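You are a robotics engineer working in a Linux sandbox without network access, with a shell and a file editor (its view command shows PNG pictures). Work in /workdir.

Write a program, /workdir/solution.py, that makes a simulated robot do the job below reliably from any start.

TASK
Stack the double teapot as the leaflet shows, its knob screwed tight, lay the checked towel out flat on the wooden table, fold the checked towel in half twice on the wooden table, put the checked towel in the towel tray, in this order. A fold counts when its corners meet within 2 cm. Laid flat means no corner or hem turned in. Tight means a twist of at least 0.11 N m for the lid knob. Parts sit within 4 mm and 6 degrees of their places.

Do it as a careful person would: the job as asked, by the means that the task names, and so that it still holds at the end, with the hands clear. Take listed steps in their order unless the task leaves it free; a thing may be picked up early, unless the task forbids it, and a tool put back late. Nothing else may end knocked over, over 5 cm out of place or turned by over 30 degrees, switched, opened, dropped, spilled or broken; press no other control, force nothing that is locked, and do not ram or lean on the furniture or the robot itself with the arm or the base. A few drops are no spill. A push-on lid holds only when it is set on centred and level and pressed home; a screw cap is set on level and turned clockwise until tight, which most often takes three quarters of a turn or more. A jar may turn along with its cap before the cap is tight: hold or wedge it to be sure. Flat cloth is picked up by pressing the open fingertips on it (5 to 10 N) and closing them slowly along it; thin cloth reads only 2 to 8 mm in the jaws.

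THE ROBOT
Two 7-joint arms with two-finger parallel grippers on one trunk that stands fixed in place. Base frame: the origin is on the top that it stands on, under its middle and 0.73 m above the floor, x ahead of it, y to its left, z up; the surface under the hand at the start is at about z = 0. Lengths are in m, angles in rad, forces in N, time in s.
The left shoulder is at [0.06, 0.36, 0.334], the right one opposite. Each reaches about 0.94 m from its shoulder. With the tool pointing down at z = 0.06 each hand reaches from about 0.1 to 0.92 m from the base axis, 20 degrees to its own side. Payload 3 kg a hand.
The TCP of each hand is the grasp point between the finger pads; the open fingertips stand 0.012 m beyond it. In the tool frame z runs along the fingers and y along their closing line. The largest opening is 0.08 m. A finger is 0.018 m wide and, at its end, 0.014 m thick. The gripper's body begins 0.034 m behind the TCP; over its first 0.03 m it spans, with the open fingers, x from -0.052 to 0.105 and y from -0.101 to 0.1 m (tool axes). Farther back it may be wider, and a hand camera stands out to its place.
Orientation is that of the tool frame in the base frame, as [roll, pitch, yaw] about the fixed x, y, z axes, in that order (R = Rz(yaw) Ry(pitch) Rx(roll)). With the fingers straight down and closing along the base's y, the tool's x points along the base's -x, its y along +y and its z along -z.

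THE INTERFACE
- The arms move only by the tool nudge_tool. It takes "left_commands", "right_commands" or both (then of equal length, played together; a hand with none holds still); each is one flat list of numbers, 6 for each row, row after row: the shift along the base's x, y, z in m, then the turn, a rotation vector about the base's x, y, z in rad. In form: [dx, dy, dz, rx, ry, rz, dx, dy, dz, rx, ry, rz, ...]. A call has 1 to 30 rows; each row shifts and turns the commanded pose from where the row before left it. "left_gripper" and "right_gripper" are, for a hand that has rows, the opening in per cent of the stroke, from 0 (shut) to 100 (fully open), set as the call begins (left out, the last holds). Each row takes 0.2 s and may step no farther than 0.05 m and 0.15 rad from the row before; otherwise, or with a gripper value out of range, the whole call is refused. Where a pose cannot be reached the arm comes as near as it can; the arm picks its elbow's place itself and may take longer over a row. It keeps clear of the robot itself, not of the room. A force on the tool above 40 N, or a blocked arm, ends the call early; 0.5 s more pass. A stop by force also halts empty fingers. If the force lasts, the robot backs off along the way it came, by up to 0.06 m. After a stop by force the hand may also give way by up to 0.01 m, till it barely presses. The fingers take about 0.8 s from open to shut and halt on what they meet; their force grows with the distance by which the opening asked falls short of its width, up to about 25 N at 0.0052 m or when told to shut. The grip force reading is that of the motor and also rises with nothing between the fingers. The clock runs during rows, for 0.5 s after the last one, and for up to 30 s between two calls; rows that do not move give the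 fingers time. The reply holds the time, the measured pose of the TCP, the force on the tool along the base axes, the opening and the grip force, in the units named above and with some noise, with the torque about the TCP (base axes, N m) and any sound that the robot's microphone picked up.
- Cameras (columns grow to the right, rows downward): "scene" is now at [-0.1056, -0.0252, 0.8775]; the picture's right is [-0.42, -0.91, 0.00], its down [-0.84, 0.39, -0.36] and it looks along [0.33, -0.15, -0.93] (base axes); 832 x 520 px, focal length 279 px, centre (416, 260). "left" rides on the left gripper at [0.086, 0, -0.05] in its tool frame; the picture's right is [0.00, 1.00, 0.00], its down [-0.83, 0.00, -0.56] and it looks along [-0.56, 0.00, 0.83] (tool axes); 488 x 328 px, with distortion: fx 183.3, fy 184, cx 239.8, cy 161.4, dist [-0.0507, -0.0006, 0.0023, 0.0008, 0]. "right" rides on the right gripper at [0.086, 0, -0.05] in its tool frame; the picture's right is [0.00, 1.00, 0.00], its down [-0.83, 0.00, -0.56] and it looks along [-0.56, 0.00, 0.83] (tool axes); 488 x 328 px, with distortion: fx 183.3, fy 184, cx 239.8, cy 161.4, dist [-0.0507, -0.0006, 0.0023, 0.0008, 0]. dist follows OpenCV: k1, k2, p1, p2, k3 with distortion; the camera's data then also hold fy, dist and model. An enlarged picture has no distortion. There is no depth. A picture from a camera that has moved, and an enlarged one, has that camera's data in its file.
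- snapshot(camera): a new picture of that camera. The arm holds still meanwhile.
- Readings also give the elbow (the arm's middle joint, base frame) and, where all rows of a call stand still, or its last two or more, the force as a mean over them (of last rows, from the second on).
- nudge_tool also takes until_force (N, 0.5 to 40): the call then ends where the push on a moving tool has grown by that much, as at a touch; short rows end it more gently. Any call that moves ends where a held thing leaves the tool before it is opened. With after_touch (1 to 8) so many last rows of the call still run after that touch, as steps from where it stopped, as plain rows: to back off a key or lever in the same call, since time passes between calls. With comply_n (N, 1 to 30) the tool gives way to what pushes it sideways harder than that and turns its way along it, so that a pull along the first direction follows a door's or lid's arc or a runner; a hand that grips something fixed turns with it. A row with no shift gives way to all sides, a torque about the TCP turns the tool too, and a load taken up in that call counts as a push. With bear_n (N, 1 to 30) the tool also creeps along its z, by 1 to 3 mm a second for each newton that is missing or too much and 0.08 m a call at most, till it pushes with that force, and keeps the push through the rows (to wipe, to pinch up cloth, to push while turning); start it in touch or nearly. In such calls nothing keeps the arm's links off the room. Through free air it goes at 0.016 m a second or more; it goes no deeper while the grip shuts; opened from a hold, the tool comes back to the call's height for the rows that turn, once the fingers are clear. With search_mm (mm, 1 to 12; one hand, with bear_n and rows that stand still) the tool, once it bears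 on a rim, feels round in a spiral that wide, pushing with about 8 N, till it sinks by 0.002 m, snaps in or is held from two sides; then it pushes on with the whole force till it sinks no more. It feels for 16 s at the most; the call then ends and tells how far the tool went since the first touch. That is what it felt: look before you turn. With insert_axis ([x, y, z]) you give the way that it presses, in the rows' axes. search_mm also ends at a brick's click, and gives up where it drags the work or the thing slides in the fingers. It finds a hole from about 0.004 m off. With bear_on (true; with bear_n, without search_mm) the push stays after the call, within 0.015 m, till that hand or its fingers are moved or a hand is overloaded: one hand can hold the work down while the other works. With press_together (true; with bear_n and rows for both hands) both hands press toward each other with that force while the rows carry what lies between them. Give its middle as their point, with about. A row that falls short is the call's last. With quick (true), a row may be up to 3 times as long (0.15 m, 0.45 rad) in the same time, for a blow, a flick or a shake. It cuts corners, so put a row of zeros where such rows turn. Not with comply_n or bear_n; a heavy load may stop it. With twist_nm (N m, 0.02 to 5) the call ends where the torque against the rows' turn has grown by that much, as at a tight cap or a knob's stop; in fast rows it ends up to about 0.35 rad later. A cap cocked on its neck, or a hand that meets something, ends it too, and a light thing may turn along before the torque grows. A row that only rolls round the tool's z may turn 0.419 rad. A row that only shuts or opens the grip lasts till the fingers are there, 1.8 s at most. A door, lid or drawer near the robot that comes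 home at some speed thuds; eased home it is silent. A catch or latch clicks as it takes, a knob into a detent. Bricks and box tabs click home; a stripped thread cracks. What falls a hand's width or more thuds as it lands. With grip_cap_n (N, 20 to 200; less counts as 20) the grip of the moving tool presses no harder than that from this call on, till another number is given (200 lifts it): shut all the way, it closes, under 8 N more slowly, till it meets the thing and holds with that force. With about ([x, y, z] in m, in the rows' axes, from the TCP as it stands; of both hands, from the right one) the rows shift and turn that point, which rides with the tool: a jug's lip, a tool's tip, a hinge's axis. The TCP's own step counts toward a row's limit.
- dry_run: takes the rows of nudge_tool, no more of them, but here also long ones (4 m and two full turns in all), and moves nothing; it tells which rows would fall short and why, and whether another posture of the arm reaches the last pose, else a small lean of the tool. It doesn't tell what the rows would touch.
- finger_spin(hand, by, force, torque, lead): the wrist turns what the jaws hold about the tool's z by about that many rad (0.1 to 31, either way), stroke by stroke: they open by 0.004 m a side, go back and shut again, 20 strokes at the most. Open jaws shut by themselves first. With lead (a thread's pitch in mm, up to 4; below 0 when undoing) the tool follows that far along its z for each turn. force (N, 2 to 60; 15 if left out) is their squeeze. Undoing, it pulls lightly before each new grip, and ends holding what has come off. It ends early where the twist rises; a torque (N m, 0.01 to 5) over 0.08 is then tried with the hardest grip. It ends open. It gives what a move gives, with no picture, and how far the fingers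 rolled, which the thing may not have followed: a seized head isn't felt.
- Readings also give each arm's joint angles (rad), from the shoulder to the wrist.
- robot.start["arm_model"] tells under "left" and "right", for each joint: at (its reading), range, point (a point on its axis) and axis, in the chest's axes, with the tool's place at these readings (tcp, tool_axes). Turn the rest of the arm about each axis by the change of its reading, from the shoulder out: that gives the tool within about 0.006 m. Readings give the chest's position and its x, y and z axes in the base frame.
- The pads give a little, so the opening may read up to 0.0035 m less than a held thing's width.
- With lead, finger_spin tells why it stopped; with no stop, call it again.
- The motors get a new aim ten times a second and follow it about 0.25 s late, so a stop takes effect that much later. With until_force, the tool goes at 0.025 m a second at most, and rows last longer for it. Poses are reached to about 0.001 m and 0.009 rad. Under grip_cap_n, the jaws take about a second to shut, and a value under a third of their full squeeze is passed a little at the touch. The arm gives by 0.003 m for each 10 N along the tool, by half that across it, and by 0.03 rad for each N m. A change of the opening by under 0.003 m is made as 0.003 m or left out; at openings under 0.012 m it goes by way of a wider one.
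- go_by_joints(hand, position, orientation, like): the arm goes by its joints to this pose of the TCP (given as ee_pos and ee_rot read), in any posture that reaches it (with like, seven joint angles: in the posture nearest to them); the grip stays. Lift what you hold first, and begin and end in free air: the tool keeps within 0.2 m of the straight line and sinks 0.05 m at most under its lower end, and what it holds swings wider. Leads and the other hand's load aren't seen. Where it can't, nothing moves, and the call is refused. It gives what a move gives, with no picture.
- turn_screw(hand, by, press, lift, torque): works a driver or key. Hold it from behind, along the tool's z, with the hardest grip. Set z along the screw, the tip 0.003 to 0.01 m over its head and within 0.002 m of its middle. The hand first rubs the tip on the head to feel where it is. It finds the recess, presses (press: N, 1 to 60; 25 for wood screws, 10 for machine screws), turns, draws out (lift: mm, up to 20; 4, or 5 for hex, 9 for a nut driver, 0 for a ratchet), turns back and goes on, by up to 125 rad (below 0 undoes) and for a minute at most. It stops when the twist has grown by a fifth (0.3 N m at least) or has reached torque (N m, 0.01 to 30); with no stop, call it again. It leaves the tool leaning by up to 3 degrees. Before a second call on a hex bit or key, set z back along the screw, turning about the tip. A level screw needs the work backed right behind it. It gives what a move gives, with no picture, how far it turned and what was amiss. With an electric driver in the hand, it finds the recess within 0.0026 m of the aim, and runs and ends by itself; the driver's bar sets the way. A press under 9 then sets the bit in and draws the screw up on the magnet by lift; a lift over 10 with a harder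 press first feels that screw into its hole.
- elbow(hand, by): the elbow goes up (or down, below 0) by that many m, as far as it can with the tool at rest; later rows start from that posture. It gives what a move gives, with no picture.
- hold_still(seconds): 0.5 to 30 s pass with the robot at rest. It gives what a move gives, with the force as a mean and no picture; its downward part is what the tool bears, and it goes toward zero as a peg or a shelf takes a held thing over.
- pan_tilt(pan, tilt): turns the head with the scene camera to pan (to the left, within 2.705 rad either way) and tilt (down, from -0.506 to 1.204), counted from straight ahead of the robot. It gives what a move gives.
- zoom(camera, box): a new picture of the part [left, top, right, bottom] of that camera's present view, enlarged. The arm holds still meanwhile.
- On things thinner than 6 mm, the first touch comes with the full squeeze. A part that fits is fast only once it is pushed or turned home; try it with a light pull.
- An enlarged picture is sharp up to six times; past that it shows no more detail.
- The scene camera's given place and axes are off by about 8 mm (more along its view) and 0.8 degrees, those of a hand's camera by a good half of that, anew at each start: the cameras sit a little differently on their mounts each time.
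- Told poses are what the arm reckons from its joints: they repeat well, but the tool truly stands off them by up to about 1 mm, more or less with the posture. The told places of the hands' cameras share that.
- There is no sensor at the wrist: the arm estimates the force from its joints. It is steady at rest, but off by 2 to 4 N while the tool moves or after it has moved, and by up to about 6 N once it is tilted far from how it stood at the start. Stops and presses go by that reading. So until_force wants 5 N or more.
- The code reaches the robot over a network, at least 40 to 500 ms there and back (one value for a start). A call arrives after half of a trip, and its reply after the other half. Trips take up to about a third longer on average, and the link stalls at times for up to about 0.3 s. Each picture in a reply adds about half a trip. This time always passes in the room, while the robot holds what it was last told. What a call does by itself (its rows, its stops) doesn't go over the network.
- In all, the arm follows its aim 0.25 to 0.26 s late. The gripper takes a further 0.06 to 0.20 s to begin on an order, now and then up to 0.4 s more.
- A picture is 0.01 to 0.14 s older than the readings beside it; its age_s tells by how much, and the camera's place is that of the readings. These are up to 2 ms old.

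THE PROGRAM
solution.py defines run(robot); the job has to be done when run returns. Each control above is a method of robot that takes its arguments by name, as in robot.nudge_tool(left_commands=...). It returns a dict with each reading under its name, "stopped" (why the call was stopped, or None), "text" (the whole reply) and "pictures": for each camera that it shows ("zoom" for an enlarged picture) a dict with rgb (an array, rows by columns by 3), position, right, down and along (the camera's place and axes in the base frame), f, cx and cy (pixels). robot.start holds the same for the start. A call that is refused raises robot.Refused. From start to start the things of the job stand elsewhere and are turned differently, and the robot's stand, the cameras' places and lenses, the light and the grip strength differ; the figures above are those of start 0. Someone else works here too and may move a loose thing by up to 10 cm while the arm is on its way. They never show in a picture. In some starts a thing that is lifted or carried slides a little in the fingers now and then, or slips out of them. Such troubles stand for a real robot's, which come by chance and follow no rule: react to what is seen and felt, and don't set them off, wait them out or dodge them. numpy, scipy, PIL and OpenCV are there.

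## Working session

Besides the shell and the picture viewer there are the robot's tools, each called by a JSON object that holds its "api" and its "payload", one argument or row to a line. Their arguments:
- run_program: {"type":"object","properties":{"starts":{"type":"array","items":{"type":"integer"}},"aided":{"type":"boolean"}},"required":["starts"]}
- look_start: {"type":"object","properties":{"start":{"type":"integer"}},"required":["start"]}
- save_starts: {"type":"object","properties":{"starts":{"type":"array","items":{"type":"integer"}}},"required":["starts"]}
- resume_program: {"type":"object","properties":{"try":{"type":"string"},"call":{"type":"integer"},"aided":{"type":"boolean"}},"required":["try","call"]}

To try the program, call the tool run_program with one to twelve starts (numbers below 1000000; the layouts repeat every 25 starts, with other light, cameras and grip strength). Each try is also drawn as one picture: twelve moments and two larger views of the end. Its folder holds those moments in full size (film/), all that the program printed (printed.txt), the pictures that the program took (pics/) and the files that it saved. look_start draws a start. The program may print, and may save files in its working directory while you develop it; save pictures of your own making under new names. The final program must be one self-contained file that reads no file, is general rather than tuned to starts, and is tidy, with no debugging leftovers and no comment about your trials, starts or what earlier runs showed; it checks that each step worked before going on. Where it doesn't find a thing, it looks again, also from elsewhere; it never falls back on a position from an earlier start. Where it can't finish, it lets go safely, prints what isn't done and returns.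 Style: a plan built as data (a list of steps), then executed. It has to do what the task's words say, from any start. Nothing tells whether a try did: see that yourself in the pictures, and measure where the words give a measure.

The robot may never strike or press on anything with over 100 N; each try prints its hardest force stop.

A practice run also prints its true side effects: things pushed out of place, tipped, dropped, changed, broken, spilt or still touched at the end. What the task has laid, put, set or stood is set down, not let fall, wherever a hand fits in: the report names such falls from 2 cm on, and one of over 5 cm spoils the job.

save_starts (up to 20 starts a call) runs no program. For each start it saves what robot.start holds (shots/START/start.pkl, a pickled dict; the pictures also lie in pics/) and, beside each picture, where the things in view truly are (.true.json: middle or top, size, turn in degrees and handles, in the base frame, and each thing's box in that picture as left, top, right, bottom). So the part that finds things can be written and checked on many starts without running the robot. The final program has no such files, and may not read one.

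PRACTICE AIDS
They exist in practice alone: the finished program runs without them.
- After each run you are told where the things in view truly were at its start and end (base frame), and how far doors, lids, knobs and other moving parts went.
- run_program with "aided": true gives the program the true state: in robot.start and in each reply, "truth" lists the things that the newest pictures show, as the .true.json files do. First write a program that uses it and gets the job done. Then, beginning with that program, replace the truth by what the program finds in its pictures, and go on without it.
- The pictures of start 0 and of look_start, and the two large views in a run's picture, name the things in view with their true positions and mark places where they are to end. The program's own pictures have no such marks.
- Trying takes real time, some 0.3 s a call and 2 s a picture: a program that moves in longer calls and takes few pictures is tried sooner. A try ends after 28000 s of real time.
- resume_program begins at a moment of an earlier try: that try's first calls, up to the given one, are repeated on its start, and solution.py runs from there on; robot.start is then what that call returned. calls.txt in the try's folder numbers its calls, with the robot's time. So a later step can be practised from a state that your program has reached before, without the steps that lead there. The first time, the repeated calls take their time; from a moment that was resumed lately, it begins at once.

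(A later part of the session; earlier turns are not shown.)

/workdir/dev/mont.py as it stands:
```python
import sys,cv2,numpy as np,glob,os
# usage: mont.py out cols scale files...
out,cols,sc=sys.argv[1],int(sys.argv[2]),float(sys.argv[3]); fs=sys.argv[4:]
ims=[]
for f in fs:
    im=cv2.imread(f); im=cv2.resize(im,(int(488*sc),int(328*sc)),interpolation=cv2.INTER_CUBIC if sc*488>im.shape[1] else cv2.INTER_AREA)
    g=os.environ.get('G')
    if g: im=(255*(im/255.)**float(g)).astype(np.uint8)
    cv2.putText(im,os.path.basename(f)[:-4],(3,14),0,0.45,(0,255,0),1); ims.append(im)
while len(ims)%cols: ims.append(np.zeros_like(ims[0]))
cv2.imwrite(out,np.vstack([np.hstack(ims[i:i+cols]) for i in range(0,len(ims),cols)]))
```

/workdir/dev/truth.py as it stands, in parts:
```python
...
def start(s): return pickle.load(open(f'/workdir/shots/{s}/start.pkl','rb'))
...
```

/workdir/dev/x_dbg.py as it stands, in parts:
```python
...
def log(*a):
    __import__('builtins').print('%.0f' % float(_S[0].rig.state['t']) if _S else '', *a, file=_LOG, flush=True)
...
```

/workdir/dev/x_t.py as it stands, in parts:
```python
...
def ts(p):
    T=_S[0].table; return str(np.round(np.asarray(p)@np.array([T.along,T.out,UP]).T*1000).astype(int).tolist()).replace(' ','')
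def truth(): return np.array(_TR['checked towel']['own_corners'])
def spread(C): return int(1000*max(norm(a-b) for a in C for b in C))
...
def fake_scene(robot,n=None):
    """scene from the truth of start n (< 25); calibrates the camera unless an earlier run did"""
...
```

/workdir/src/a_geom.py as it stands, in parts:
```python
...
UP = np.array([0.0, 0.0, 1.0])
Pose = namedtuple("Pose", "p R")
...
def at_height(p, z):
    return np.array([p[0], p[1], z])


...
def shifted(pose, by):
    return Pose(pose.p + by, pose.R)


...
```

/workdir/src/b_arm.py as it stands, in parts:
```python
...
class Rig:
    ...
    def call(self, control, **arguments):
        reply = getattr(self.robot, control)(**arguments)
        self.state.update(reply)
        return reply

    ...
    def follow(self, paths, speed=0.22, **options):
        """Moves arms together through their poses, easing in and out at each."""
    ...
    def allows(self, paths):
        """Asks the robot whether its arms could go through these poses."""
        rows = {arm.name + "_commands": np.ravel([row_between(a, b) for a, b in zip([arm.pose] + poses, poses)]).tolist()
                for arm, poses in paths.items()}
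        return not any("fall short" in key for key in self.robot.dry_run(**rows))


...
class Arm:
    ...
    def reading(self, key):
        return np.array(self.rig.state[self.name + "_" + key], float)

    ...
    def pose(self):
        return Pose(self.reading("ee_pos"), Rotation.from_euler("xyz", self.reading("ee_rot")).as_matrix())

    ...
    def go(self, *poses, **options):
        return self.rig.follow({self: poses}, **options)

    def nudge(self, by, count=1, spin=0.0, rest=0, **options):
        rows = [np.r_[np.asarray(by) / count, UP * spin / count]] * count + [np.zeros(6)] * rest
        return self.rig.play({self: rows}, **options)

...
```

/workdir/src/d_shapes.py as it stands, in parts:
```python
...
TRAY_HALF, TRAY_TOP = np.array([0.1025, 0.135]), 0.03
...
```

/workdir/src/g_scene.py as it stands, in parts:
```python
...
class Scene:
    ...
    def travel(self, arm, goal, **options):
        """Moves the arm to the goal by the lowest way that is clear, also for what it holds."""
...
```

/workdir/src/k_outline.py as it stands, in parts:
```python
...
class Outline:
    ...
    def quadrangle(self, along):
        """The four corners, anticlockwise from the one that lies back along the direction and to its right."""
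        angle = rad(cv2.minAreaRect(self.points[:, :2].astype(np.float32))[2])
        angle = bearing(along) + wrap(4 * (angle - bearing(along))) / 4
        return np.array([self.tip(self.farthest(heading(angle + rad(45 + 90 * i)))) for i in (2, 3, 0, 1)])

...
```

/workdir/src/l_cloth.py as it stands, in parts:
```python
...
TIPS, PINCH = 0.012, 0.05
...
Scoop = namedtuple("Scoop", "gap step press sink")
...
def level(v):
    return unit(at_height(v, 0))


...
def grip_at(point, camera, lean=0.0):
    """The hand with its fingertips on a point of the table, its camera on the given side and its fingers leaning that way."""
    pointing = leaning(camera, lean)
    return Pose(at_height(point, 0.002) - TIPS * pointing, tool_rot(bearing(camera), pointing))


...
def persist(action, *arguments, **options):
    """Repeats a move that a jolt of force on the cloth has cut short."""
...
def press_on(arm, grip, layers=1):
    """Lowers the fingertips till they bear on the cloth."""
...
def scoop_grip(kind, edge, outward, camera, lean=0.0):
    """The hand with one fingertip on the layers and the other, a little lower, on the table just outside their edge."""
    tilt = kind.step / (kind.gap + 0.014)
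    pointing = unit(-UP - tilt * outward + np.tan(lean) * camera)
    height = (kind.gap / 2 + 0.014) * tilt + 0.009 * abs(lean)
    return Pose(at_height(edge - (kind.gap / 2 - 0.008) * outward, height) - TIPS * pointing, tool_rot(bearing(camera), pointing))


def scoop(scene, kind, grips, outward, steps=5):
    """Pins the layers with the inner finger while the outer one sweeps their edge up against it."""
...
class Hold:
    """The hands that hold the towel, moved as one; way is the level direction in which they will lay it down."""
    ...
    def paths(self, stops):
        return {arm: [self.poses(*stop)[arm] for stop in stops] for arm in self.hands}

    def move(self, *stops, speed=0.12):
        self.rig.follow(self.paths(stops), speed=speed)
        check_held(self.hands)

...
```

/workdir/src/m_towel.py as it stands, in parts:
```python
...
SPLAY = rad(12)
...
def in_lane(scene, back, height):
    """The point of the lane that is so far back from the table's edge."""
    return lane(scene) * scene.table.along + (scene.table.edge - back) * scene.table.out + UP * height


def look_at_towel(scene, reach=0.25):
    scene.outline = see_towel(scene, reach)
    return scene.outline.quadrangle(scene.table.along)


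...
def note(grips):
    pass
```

```bash
cd /workdir; R=runs/091_start; G=0.8 python dev/mont.py pics/m0.png 4 0.9 ${R}50/pics/301_zoom.png ${R}50/pics/327_zoom.png ${R}57/pics/336_zoom.png ${R}69/pics/308_zoom.png ${R}58/pics/$(ls ${R}58/pics | grep png | tail -17 | head -1) ${R}58/pics/$(ls ${R}58/pics | grep png | tail -16 | head -1) ${R}58/pics/288_zoom.png ${R}58/pics/356_zoom.png
```

```text
(no output)
```

View /workdir/pics/m0.png

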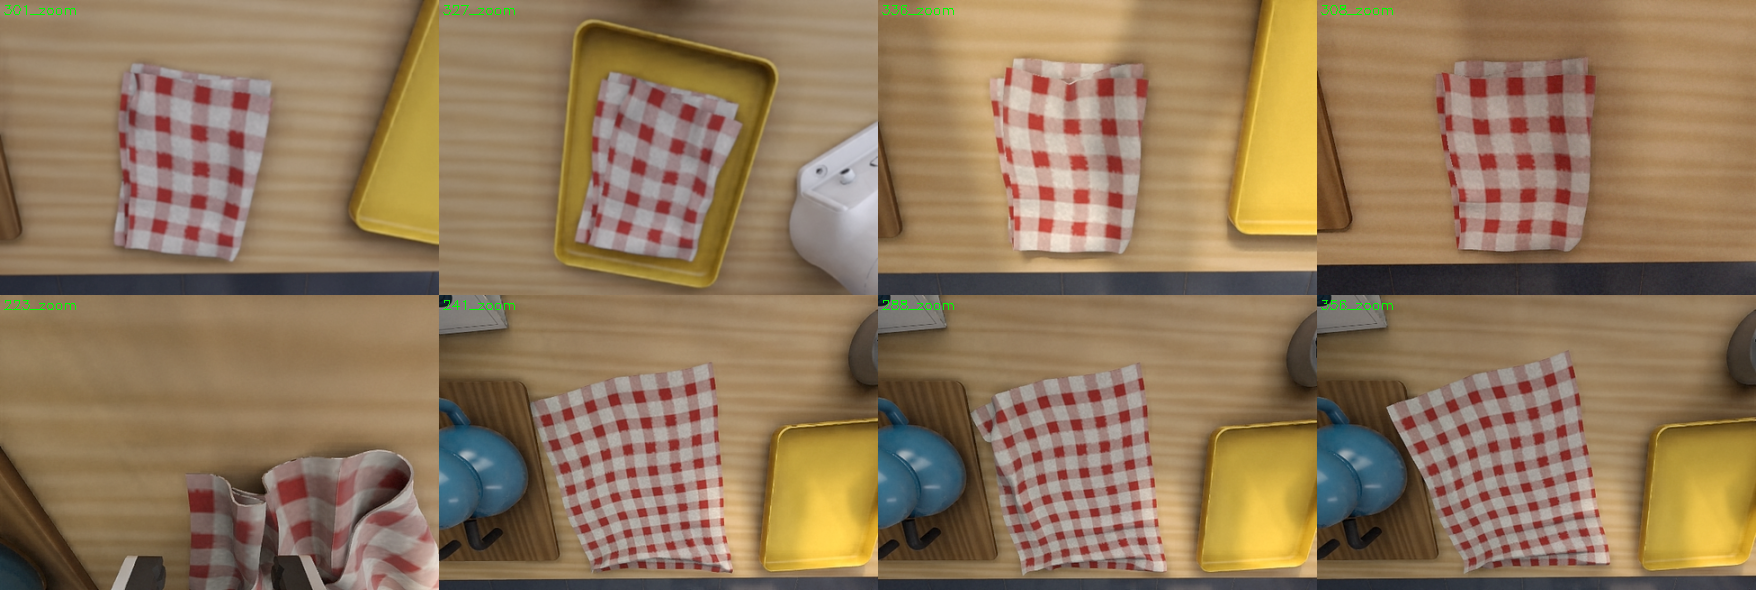

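```bash
cd /workdir
cat > dev/x_e.py <<'E'
def side(sc,label):
    sc.right.rig.call('zoom',camera='right',box=[60,40,420,282]); C=truth(); log('  ',label,spread(C),ts(C-sc.base),'F%.0f z%.1f'%(sc.right.reading('wrist_force')[2],1000*(sc.right.pose.p[2]-TIPS-0.004)))
def run(robot):
    sc=fake_scene(robot,0); sc.towel=sc.tray.p; arm=sc.right; look_at_towel(sc,0.17); C=sc.base=truth()
    way=-sc.tray.R[:,0]*np.sign(sc.tray.R[:,0]@-sc.table.along); across=np.cross(UP,way)
    g=grip_at(C[0]-0.05*way+0.03*across,-across)
    sc.travel(arm,Pose(at_height(g.p,0.06),g.R),gap=0.0)
    for h in (0.0075,0.006,0.0045):
        arm.go(Pose(at_height(g.p,0.04),g.R)); arm.go(Pose(at_height(g.p,TIPS+0.004+h),g.R),speed=0.04); side(sc,'down')
        arm.nudge(way*0.015,4); side(sc,'slid')
        arm.nudge(UP*0.02,2); side(sc,'up')
E
./mx
```

```text
(no output)
```

{"api": "resume_program", "payload": {
  "try": "091_start50",
  "call": 283,
  "aided": true
}}

```text
start 50: the program ran to its end; ended at 540 s after 25 calls; force stops 0; side effects: none; picture: runs/092_start50/film.png
truly, at the start (base frame, m): enamel kettle middle [0.559, -0.315, 0.06], turned 45.0 degrees; enamel teapot middle [0.643, -0.446, 0.05], turned 45.0 degrees; tea strainer middle [0.757, -0.478, 0.028], turned 127.0 degrees; teapot lid middle [0.852, -0.378, 0.02], turned 0.0 degrees; knob collar middle [0.612, -0.112, 0.004], turned 166.0 degrees; lid knob middle [0.751, -0.333, 0.02], turned -158.0 degrees; checked towel middle [0.356, -0.076, 0.01], its own corners [[0.54, -0.034, 0.001], [0.321, 0.109, 0.019], [0.355, -0.083, 0.014], [0.387, -0.279, 0.002]], 59% lying open; wooden table top [0.265, -0.251, 0.0], turned 135.0 degrees; towel tray top [0.182, 0.142, 0.004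], turned 123.0 degrees; teapot leaflet middle [0.471, -0.629, 0.133], turned 139.0 degrees; drying board middle [0.622, -0.339, 0.005], turned 135.0 degrees
truly, at the end (base frame, m): enamel kettle middle [0.559, -0.315, 0.06], turned 45.0 degrees; enamel teapot middle [0.562, -0.313, 0.142], turned 45.0 degrees; tea strainer middle [0.559, -0.315, 0.167], turned -51.0 degrees; teapot lid middle [0.558, -0.316, 0.207], turned -93.0 degrees; knob collar middle [0.559, -0.315, 0.213], turned 46.0 degrees; lid knob middle [0.558, -0.316, 0.227], turned 106.0 degrees; checked towel middle [0.196, 0.135, 0.009], its own corners [[0.151, 0.034, 0.011], [0.174, 0.019, 0.008], [0.165, 0.017, 0.006], [0.167, 0.029, 0.005]], 27% lying open; towel tray middle [0.182, 0.142, 0.015], turned 123.0 degrees
```

```bash
cd /workdir; ./lg 092 130; C=5 dev/last 10 0.6 092
```

```text
-- 092_start50
518   see 0.0295 [138 202 152 193] mis 14 c3 F2 31 [[-18,-1,10],[14,2,8],[5,-5,6],[-1,4,5]] z31
523    down 31 [[0,0,0],[0,0,0],[0,0,0],[0,0,0]] F-0 z8.3
525    slid 31 [[0,0,0],[0,0,0],[0,0,0],[0,0,0]] F-1 z8.5
526    up 31 [[0,0,0],[0,0,0],[0,0,0],[0,0,0]] F-0 z27.9
529    down 32 [[0,0,1],[0,0,0],[0,0,0],[0,0,0]] F1 z6.5
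531    slid 30 [[15,1,1],[13,4,0],[14,3,0],[13,2,0]] F-0 z6.9
533    up 30 [[15,1,1],[13,4,0],[14,3,0],[13,2,0]] F-1 z26.5
536    down 30 [[15,1,1],[13,4,0],[13,4,0],[13,2,0]] F3 z5.0
538    slid 28 [[30,1,1],[26,5,0],[28,4,0],[28,4,0]] F2 z5.1
539    up 27 [[31,1,1],[26,5,0],[30,4,0],[28,4,0]] F-1 z24.8
```

```bash
cd /workdir
cat > dev/x_e.py <<'E'
def side(sc,label):
    sc.right.rig.call('zoom',camera='right',box=[0,0,488,328]); C=truth(); log('  ',label,spread(C),ts(C-C[2]*[1,1,0]),'tcp',ts(sc.right.pose.p-C[2]*[1,1,0]))
def run(robot):
    t=int(round(robot.start['t'])); sc=fake_scene(robot,{143:0,179:22,186:3,142:0,178:22,185:3}[t]); sc.towel=in_lane(sc,0.14,0); look_at_towel(sc,0.15); left,right=sc.arms
    corners=sc.outline.quadrangle(sc.table.along); across=level(corners[3]-corners[0]); outward=np.cross(UP,across); two,gap=VAR[sc.n]
    kind=Scoop(gap,0.0,0.002,0.0)
    def spine(off):
        m=corners.mean(0)-off*across; P=sc.outline.points[np.abs((sc.outline.points-m)@across)<0.01]; return m+outward*((P-m)@outward).max()
    grips={left:scoop_grip(kind,spine(-0.088),outward,across,-SPLAY),right:scoop_grip(kind,spine(0.072),outward,-across,-SPLAY)} if two else {right:scoop_grip(kind,spine(0.03),outward,-across)}
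    scoop(sc,kind,grips,outward,3); side(sc,'held'); arms=list(grips)
    hold=Hold(sc,arms,outward); way=sc.tray.R[:,0]*np.sign(sc.tray.R[:,0]@outward); rim=sc.tray.p-TRAY_HALF[0]*way+(0.0 if two else -0.02)*np.cross(way,UP)
    stop=lambda d,z,l=0:(at_height(rim+d*way,z),way,l)
    hold.move(stop(-0.06,0.035),stop(-0.04,0.075),stop(0.02,0.075),speed=0.05); side(sc,'up')
    for depth in np.arange(0.175-gap,0.04,-0.01):
        if sc.rig.allows(hold.paths([stop(depth-0.02,0.06),stop(depth,0.03),stop(depth+0.02,0.03),stop(depth+0.01,0.07)])): break
    hold.move(stop(depth-0.02,0.06),stop(depth,0.032),speed=0.05); side(sc,'in %.3f'%depth)
    for a in arms: press_on(a,Pose(at_height(a.pose.p,0.018),a.pose.R),3)
    note(grips); side(sc,'pinned %s'%[a.noted for a in arms])
    for g in (0.02,0.04): persist(sc.rig.play,{a:[np.r_[way*0.005,0,0,0]]*2 for a in arms},gap=g)
    sc.rig.follow({a:[shifted(a.pose,0.04*UP-0.01*way)] for a in arms},speed=0.05); side(sc,'free')
VAR={0:(0,0.076),22:(1,0.055),3:(1,0.055)}
E
./mx
```

```text
(no output)
```

{"api": "resume_program", "payload": {
  "try": "069_start0",
  "call": 74,
  "aided": true
}}

```text
start 0: the program ran to its end; ended at 173 s after 25 calls; force stops 0; side effects: none; picture: runs/093_start0/film.png
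truly, at the start (base frame, m): enamel kettle middle [0.559, -0.315, 0.06], turned 45.0 degrees; enamel teapot middle [0.643, -0.446, 0.05], turned 45.0 degrees; tea strainer middle [0.757, -0.478, 0.028], turned 127.0 degrees; teapot lid middle [0.852, -0.378, 0.02], turned 0.0 degrees; knob collar middle [0.612, -0.112, 0.004], turned 166.0 degrees; lid knob middle [0.751, -0.333, 0.02], turned -158.0 degrees; checked towel middle [0.356, -0.076, 0.01], its own corners [[0.54, -0.034, 0.001], [0.321, 0.109, 0.019], [0.355, -0.083, 0.014], [0.387, -0.279, 0.002]], 59% lying open; wooden table top [0.265, -0.251, 0.0], turned 135.0 degrees; towel tray top [0.182, 0.142, 0.004], turned 123.0 degrees; teapot leaflet middle [0.471, -0.629, 0.133], turned 139.0 degrees; drying board middle [0.622, -0.339, 0.005], turned 135.0 degrees
truly, at the end (base frame, m): enamel kettle middle [0.559, -0.315, 0.06], turned 45.0 degrees; enamel teapot middle [0.643, -0.446, 0.05], turned 45.0 degrees; tea strainer middle [0.757, -0.478, 0.028], turned 127.0 degrees; teapot lid middle [0.852, -0.378, 0.02], turned 0.0 degrees; knob collar middle [0.612, -0.112, 0.004], turned 166.0 degrees; lid knob middle [0.751, -0.333, 0.02], turned -158.0 degrees; checked towel middle [0.208, 0.118, 0.011], its own corners [[0.144, 0.019, 0.008], [0.159, 0.011, 0.014], [0.158, 0.012, 0.006], [0.166, 0.018, 0.006]], 24% lying open; towel tray top [0.182, 0.142, 0.004], turned 123.0 degrees; towel tray middle [0.182, 0.142, 0.015], turned 123.0 degrees
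```

{"api": "resume_program", "payload": {
  "try": "070_start22",
  "call": 92,
  "aided": true
}}

```text
start 22: the program crashed; ended at 211 s after 25 calls; force stops 0; side effects: check towel is still touched; picture: runs/094_start22/film.png
truly, at the start (base frame, m): enamel kettle middle [0.57, -0.386, 0.06], turned 46.0 degrees; enamel teapot middle [0.658, -0.515, 0.05], turned 46.0 degrees; tea strainer middle [0.864, -0.374, 0.028], turned 30.0 degrees; teapot lid middle [0.727, -0.338, 0.03], turned 136.0 degrees; knob collar middle [0.816, -0.602, 0.004], turned 1.0 degrees; lid knob middle [0.605, -0.183, 0.01], turned 104.0 degrees; checked towel middle [0.352, -0.211, 0.01], its own corners [[0.537, -0.18, 0.001], [0.318, -0.013, 0.001], [0.351, -0.219, 0.013], [0.37, -0.415, 0.002]], 60% lying open; wooden table top [0.265, -0.322, 0.0], turned 135.0 degrees; towel tray top [0.175, 0.12, 0.004], turned 137.0 degrees; teapot leaflet middle [0.481, -0.71, 0.133], turned 143.0 degrees
truly, at the end (base frame, m): enamel kettle middle [0.57, -0.386, 0.06], turned 46.0 degrees; enamel teapot middle [0.658, -0.515, 0.05], turned 46.0 degrees; tea strainer middle [0.864, -0.374, 0.028], turned 30.0 degrees; teapot lid middle [0.727, -0.338, 0.03], turned 136.0 degrees; knob collar middle [0.816, -0.602, 0.004], turned 1.0 degrees; lid knob middle [0.605, -0.183, 0.01], turned 104.0 degrees; checked towel middle [0.229, 0.047, 0.034], its own corners [[0.186, -0.056, 0.011], [0.192, -0.048, 0.015], [0.208, -0.064, 0.001], [0.214, -0.053, 0.001]], 20% lying open; towel tray top [0.175, 0.12, 0.004], turned 137.0 degrees; towel tray middle [0.175, 0.12, 0.015], turned 137.0 degrees
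Traceback (most recent call last):
  File "solution.py", line 2040, in run
    hold.move(stop(depth-0.02,0.06),stop(depth,0.032),speed=0.05); side(sc,'in %.3f'%depth)
    ~~~~~~~~~^^^^^^^^^^^^^^^^^^^^^^^^^^^^^^^^^^^^^^^^^^^^^^^^^^^^
  File "solution.py", line 1573, in move
    self.rig.follow(self.paths(stops), speed=speed)
    ~~~~~~~~~~~~~~~^^^^^^^^^^^^^^^^^^^^^^^^^^^^^^^^
  File "solution.py", line 148, in follow
    self.play(rows, **options)
    ~~~~~~~~~^^^^^^^^^^^^^^^^^
  File "solution.py", line 136, in play
    raise Trouble(stopped)
<run_path>.Trouble: stopped in row 6 (right hand): the arm was blocked (arm near the robot's body); the commanded pose is now the measured one
```

```bash
cd /workdir; ./lg 093 150; ./lg 094 150; C=5 dev/last 5 0.7 093 094
```

```text
-- 093_start0
144   see 0.0309 [146 204 151 213] mis 12 c3 F2 13 [[-6,-6,6],[7,-1,5],[3,0,2],[-3,7,1]] z32
156   scoop r 6.0 (F6 z3.5)
156    held 19 [[-15,-8,3],[3,0,4],[0,0,2],[-7,7,1]] tcp [-96,68,26]
163    up 18 [[-14,-6,3],[4,-1,4],[0,0,2],[-3,8,1]] tcp [-51,81,75]
167    in 0.099 22 [[-15,-5,9],[1,0,15],[0,0,8],[1,10,8]] tcp [-73,89,32]
169    pinned ['(F2 z8.3)'] 22 [[-15,-5,10],[1,0,15],[0,0,7],[1,10,7]] tcp [-75,89,20]
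173    free 22 [[-15,-5,8],[1,0,14],[0,0,6],[1,10,6]] tcp [-85,90,60]
-- 094_start22
180   see 0.0305 [146 205 148 205] mis 7 c3 F2 13 [[-1,-5,7],[3,0,9],[2,-2,2],[-5,7,1]] z23
200   scoop l 3.0 (F3 z1.7) r 3.9 (F7 z5.0)
200    held 29 [[-28,-8,2],[-23,4,5],[0,0,1],[-7,10,1]] tcp [-113,40,28]
208    up 31 [[-25,-13,5],[-23,-1,5],[0,0,1],[-4,10,1]] tcp [-98,24,77]
211    call 25 in row 6 (right hand): the arm was blocked (arm near the robot's body);  [] [0.1533, 0.0272, 0.0642]
```

View /workdir/pics/m0.png

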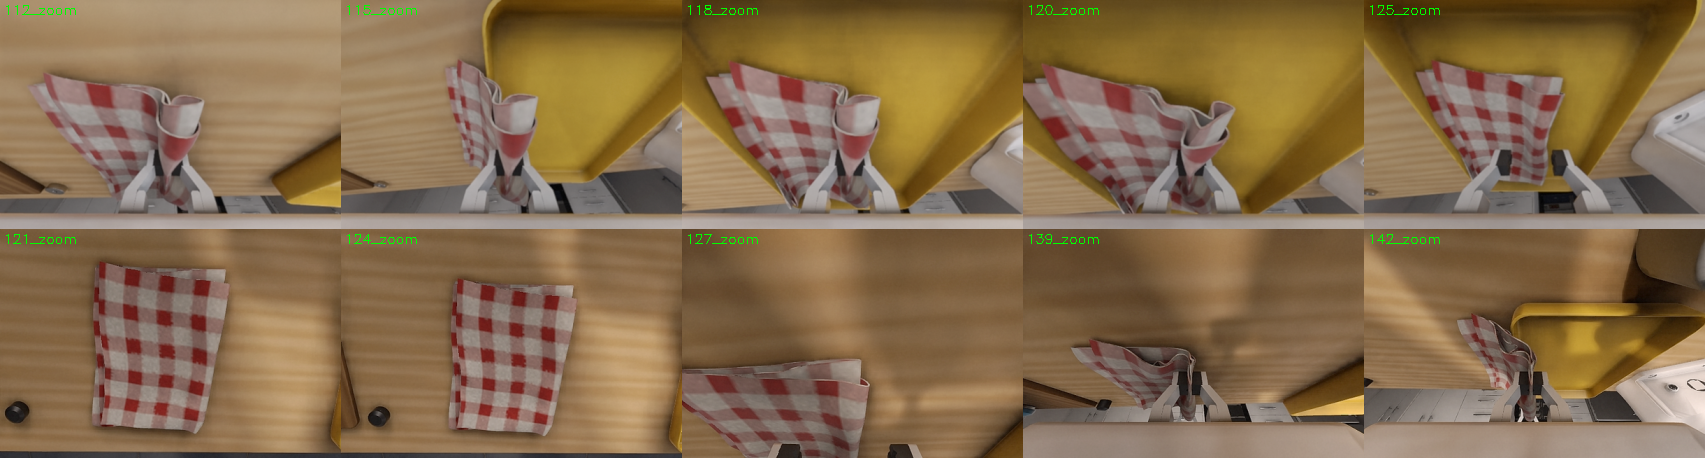

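```bash
cd /workdir && wc -l src/*.py dev/x_*.py && cat mk mx lg
```

```text
   103 src/a_geom.py
   148 src/b_arm.py
   155 src/c_view.py
    90 src/d_shapes.py
   177 src/e_fit.py
    56 src/f_table.py
    85 src/g_scene.py
   162 src/h_survey.py
   179 src/i_grasp.py
   154 src/j_teapot.py
   114 src/k_outline.py
   161 src/l_cloth.py
   236 src/m_towel.py
    69 src/z_plan.py
    60 dev/x_dbg.py
    21 dev/x_e.py
    40 dev/x_gather.py
    38 dev/x_p.py
    14 dev/x_reach.py
    41 dev/x_s.py
    26 dev/x_screw.py
    18 dev/x_stack.py
     3 dev/x_state.py
    72 dev/x_t.py
    19 dev/x_tq.py
    93 dev/x_tw.py
    36 dev/x_z.py
  2370 total
#!/bin/bash
# mk [extras...]: build solution.py from src (plus development files)
cd /workdir; cat src/[a-z]_*.py "$@" > solution.py; python -m py_compile solution.py
#!/bin/bash
cd /workdir; python dev/gen.py; ./mk dev/x_dbg.py dev/x_state.py dev/x_t.py "$@" dev/x_e.py
#!/bin/bash
# lg RUN [width]: logs of a run
for d in /workdir/runs/$1_start*; do echo "-- $(basename $d)"; cut -c1-${2:-200} $d/log.txt; done
```

```bash
cd /workdir && cat src/a_geom.py src/b_arm.py
```

```text
import itertools
from collections import namedtuple

import cv2
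import numpy as np
from scipy.ndimage import gaussian_filter1d, minimum_filter1d
from scipy.optimize import least_squares
from scipy.spatial import cKDTree
from scipy.spatial.transform import Rotation

# ---------------------------------------------------------------- geometry

UP = np.array([0.0, 0.0, 1.0])
Pose = namedtuple("Pose", "p R")
rad = np.radians


class Trouble(Exception):
    """A step did not work out and may be tried again."""


class Undone(Trouble):
    """What an earlier step achieved no longer holds."""


def norm(v):
    return np.linalg.norm(v, axis=-1)


def unit(v):
    v = np.asarray(v, float)
    return v / np.maximum(norm(v), 1e-12)[..., None]


def wrap(angle):
    return (angle + np.pi) % (2 * np.pi) - np.pi


def heading(angle):
    angle = np.asarray(angle, float)
    return np.stack([np.cos(angle), np.sin(angle), 0 * angle], -1)


def bearing(v):
    return np.arctan2(v[..., 1], v[..., 0])


def at_height(p, z):
    return np.array([p[0], p[1], z])


def turn(rotvec):
    return Rotation.from_rotvec(rotvec).as_matrix()


def turned(angle):
    return turn(UP * angle)


def rotvec(R):
    return Rotation.from_matrix(R).as_rotvec()


def angle_between(a, b):
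    return np.arctan2(norm(np.cross(a, b)), np.dot(a, b))


def swing(a, b):
    """The least rotation that takes direction a to direction b."""
    return turn(unit(np.cross(a, b)) * angle_between(a, b))


def tool_rot(yaw, pointing=-UP):
    """Tool axes with the camera side toward yaw, leaned so that the fingers point as given."""
    c, s = np.cos(yaw), np.sin(yaw)
    return swing(-UP, pointing) @ np.array([[c, s, 0], [s, -c, 0], [0, 0, -1.0]])


def tool_yaw(R):
    return bearing(swing(R[:, 2], -UP) @ R[:, 0])


def compose(a, b):
    return Pose(a.p + a.R @ b.p, a.R @ b.R)


def inverse(a):
    return Pose(-a.R.T @ a.p, a.R.T)


def shifted(pose, by):
    return Pose(pose.p + by, pose.R)


def about(pose, pivot, R):
    """The pose turned about a point, with both the point and the turn given in its own frame."""
    return compose(pose, Pose(pivot - R @ pivot, R))


def carry(pose, points):
    return pose.p + np.asarray(points) @ pose.R.T


# ---------------------------------------------------------------- arms

UPPER_ARM, FOREARM, WRIST_BACK, WRIST_SIDE = 0.3266, 0.3928, 0.207, 0.088
STROKE = 0.08


class Rig:
    """The robot with its latest readings."""

    def __init__(self, robot):
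        self.robot = robot
        self.state = dict(robot.start)
        self.left, self.right = Arm(self, "left", rad(135)), Arm(self, "right", rad(225))

    def call(self, control, **arguments):
        reply = getattr(self.robot, control)(**arguments)
        self.state.update(reply)
        return reply

    def play(self, rows, gap=None, **options):
        """Plays rows, given by arm. Tells whether a stop that was asked for ended them."""
        count = len(next(iter(rows.values())))
        for part in np.array_split(np.arange(count), (count + 29) // 30):
            arguments = dict(options)
            for arm, own in rows.items():
                arguments[arm.name + "_commands"] = np.asarray(own, float)[part].ravel().tolist()
                if gap is not None:
                    arguments[arm.name + "_gripper"] = float(np.clip(100 * gap / STROKE, 0, 100))
            stopped = self.call("nudge_tool", **arguments)["stopped"]
            if stopped and ("as was asked" in stopped or "by the amount" in stopped):
                return True
            if stopped:
                raise Trouble(stopped)
        return False

    def follow(self, paths, speed=0.22, **options):
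        """Moves arms together through their poses, easing in and out at each."""
        rows = {arm: [] for arm in paths}
        last = {arm: arm.pose for arm in paths}
        for goals in zip(*paths.values()):
            legs = {arm: arm.leg(last[arm], goal) for arm, goal in zip(paths, goals)}
            for arm, own in paced(legs, speed).items():
                rows[arm] += own
            last = dict(zip(paths, goals))
        self.play(rows, **options)
        for arm, goal in last.items():
            if norm(arm.pose.p - goal.p) > 0.015:
                raise Trouble("the %s arm falls short" % arm.name)

    def allows(self, paths):
        """Asks the robot whether its arms could go through these poses."""
        rows = {arm.name + "_commands": np.ravel([row_between(a, b) for a, b in zip([arm.pose] + poses, poses)]).tolist()
                for arm, poses in paths.items()}
        return not any("fall short" in key for key in self.robot.dry_run(**rows))


def row_between(a, b):
    return np.r_[b.p - a.p, rotvec(b.R @ a.R.T)]


def paced(legs, speed):
    """Rows for legs (functions from 0..1 to poses) that start and end slowly."""
    effort = 0.0
    for leg in legs.values():
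        poses = [leg(u) for u in np.linspace(0, 1, 9)]
        steps = np.array([row_between(a, b) for a, b in zip(poses, poses[1:])])
        effort = max(effort, 8 * norm(steps[:, :3]).max() / (0.2 * speed), 8 * norm(steps[:, 3:]).max() / 0.14)
    for count in itertools.count(1):
        shares = np.minimum(0.5 * np.minimum(np.arange(1, count + 1), np.arange(count, 0, -1)), 1.0)
        if shares.sum() >= effort:
            break
    marks = np.r_[0, np.cumsum(shares) / shares.sum()]
    poses = {arm: [leg(u) for u in marks] for arm, leg in legs.items()}
    return {arm: [row_between(a, b) for a, b in zip(own, own[1:])] for arm, own in poses.items()}


class Arm:
    def __init__(self, rig, name, middle_yaw):
        self.rig, self.name, self.middle_yaw = rig, name, middle_yaw
        self.shoulder = np.array(rig.state["chest position"]) + rig.state["arm_model"][name]["point"][0]
        self.mount, self.wood, self.load = np.zeros(6), None, None

    def reading(self, key):
        return np.array(self.rig.state[self.name + "_" + key], float)

    @property
    def pose(self):
        return Pose(self.reading("ee_pos"), Rotation.from_euler("xyz", self.reading("ee_rot")).as_matrix())

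    @property
    def gap(self):
        return float(self.reading("finger_gap"))

    def azimuth(self, p):
        return bearing(p - self.shoulder)

    def radius(self, p):
        return norm((p - self.shoulder)[:2])

    def roll(self, pose):
        """How far the last joint stands from the middle of its range."""
        return wrap(tool_yaw(pose.R) - self.azimuth(pose.p) - self.middle_yaw)

    def joints(self, pose):
        """Elbow and wrist for a pose, and how far the wrist is from the shoulder."""
        outward = unit(np.cross(pose.R[:, 2], heading(self.azimuth(pose.p) - np.pi / 2))) * -1
        wrist = pose.p - WRIST_BACK * pose.R[:, 2] - WRIST_SIDE * outward
        span, along = norm(wrist - self.shoulder), unit(wrist - self.shoulder)
        run = min((UPPER_ARM ** 2 - FOREARM ** 2 + span ** 2) / (2 * span), UPPER_ARM)
        rise = np.sqrt(max(UPPER_ARM ** 2 - run ** 2, 0))
        return self.shoulder + run * along + rise * unit(UP - along[2] * along), wrist, span

    def strain(self, pose):
        """1 where the arm would be stretched too far, -1 where it would be cramped or its elbow swing far back, else 0."""
        elbow, _, span = self.joints(pose)
        return int(span > 0.712) - int(span < 0.215 or (elbow - self.shoulder) @ heading(self.azimuth(pose.p)) < -0.165)

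    def reaches(self, pose):
        return not self.strain(pose) and abs(self.roll(pose)) < rad(152)

    def leg(self, a, b):
        """The way between two poses: straight if short, else round the shoulder."""
        start, sweep = self.azimuth(a.p), wrap(self.azimuth(b.p) - self.azimuth(a.p))
        yaw, spin = tool_yaw(a.R), sweep + self.roll(b) - self.roll(a)
        near = min(self.radius(a.p), self.radius(b.p))
        curved = self.radius((a.p + b.p) / 2) < min(near, 0.36) - 0.01

        def pose_at(u):
            p = a.p + u * (b.p - a.p)
            if curved:
                reach = self.radius(a.p) + u * (self.radius(b.p) - self.radius(a.p))
                p = at_height(self.shoulder + reach * heading(start + u * sweep), p[2])
            return Pose(p, tool_rot(yaw + u * spin, unit((1 - u) * a.R[:, 2] + u * b.R[:, 2])))

        return pose_at

    def go(self, *poses, **options):
        return self.rig.follow({self: poses}, **options)

    def nudge(self, by, count=1, spin=0.0, rest=0, **options):
        rows = [np.r_[np.asarray(by) / count, UP * spin / count]] * count + [np.zeros(6)] * rest
        return self.rig.play({self: rows}, **options)

    def set_gap(self, gap):
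        self.nudge(0 * UP, gap=gap)
        return self.gap
```

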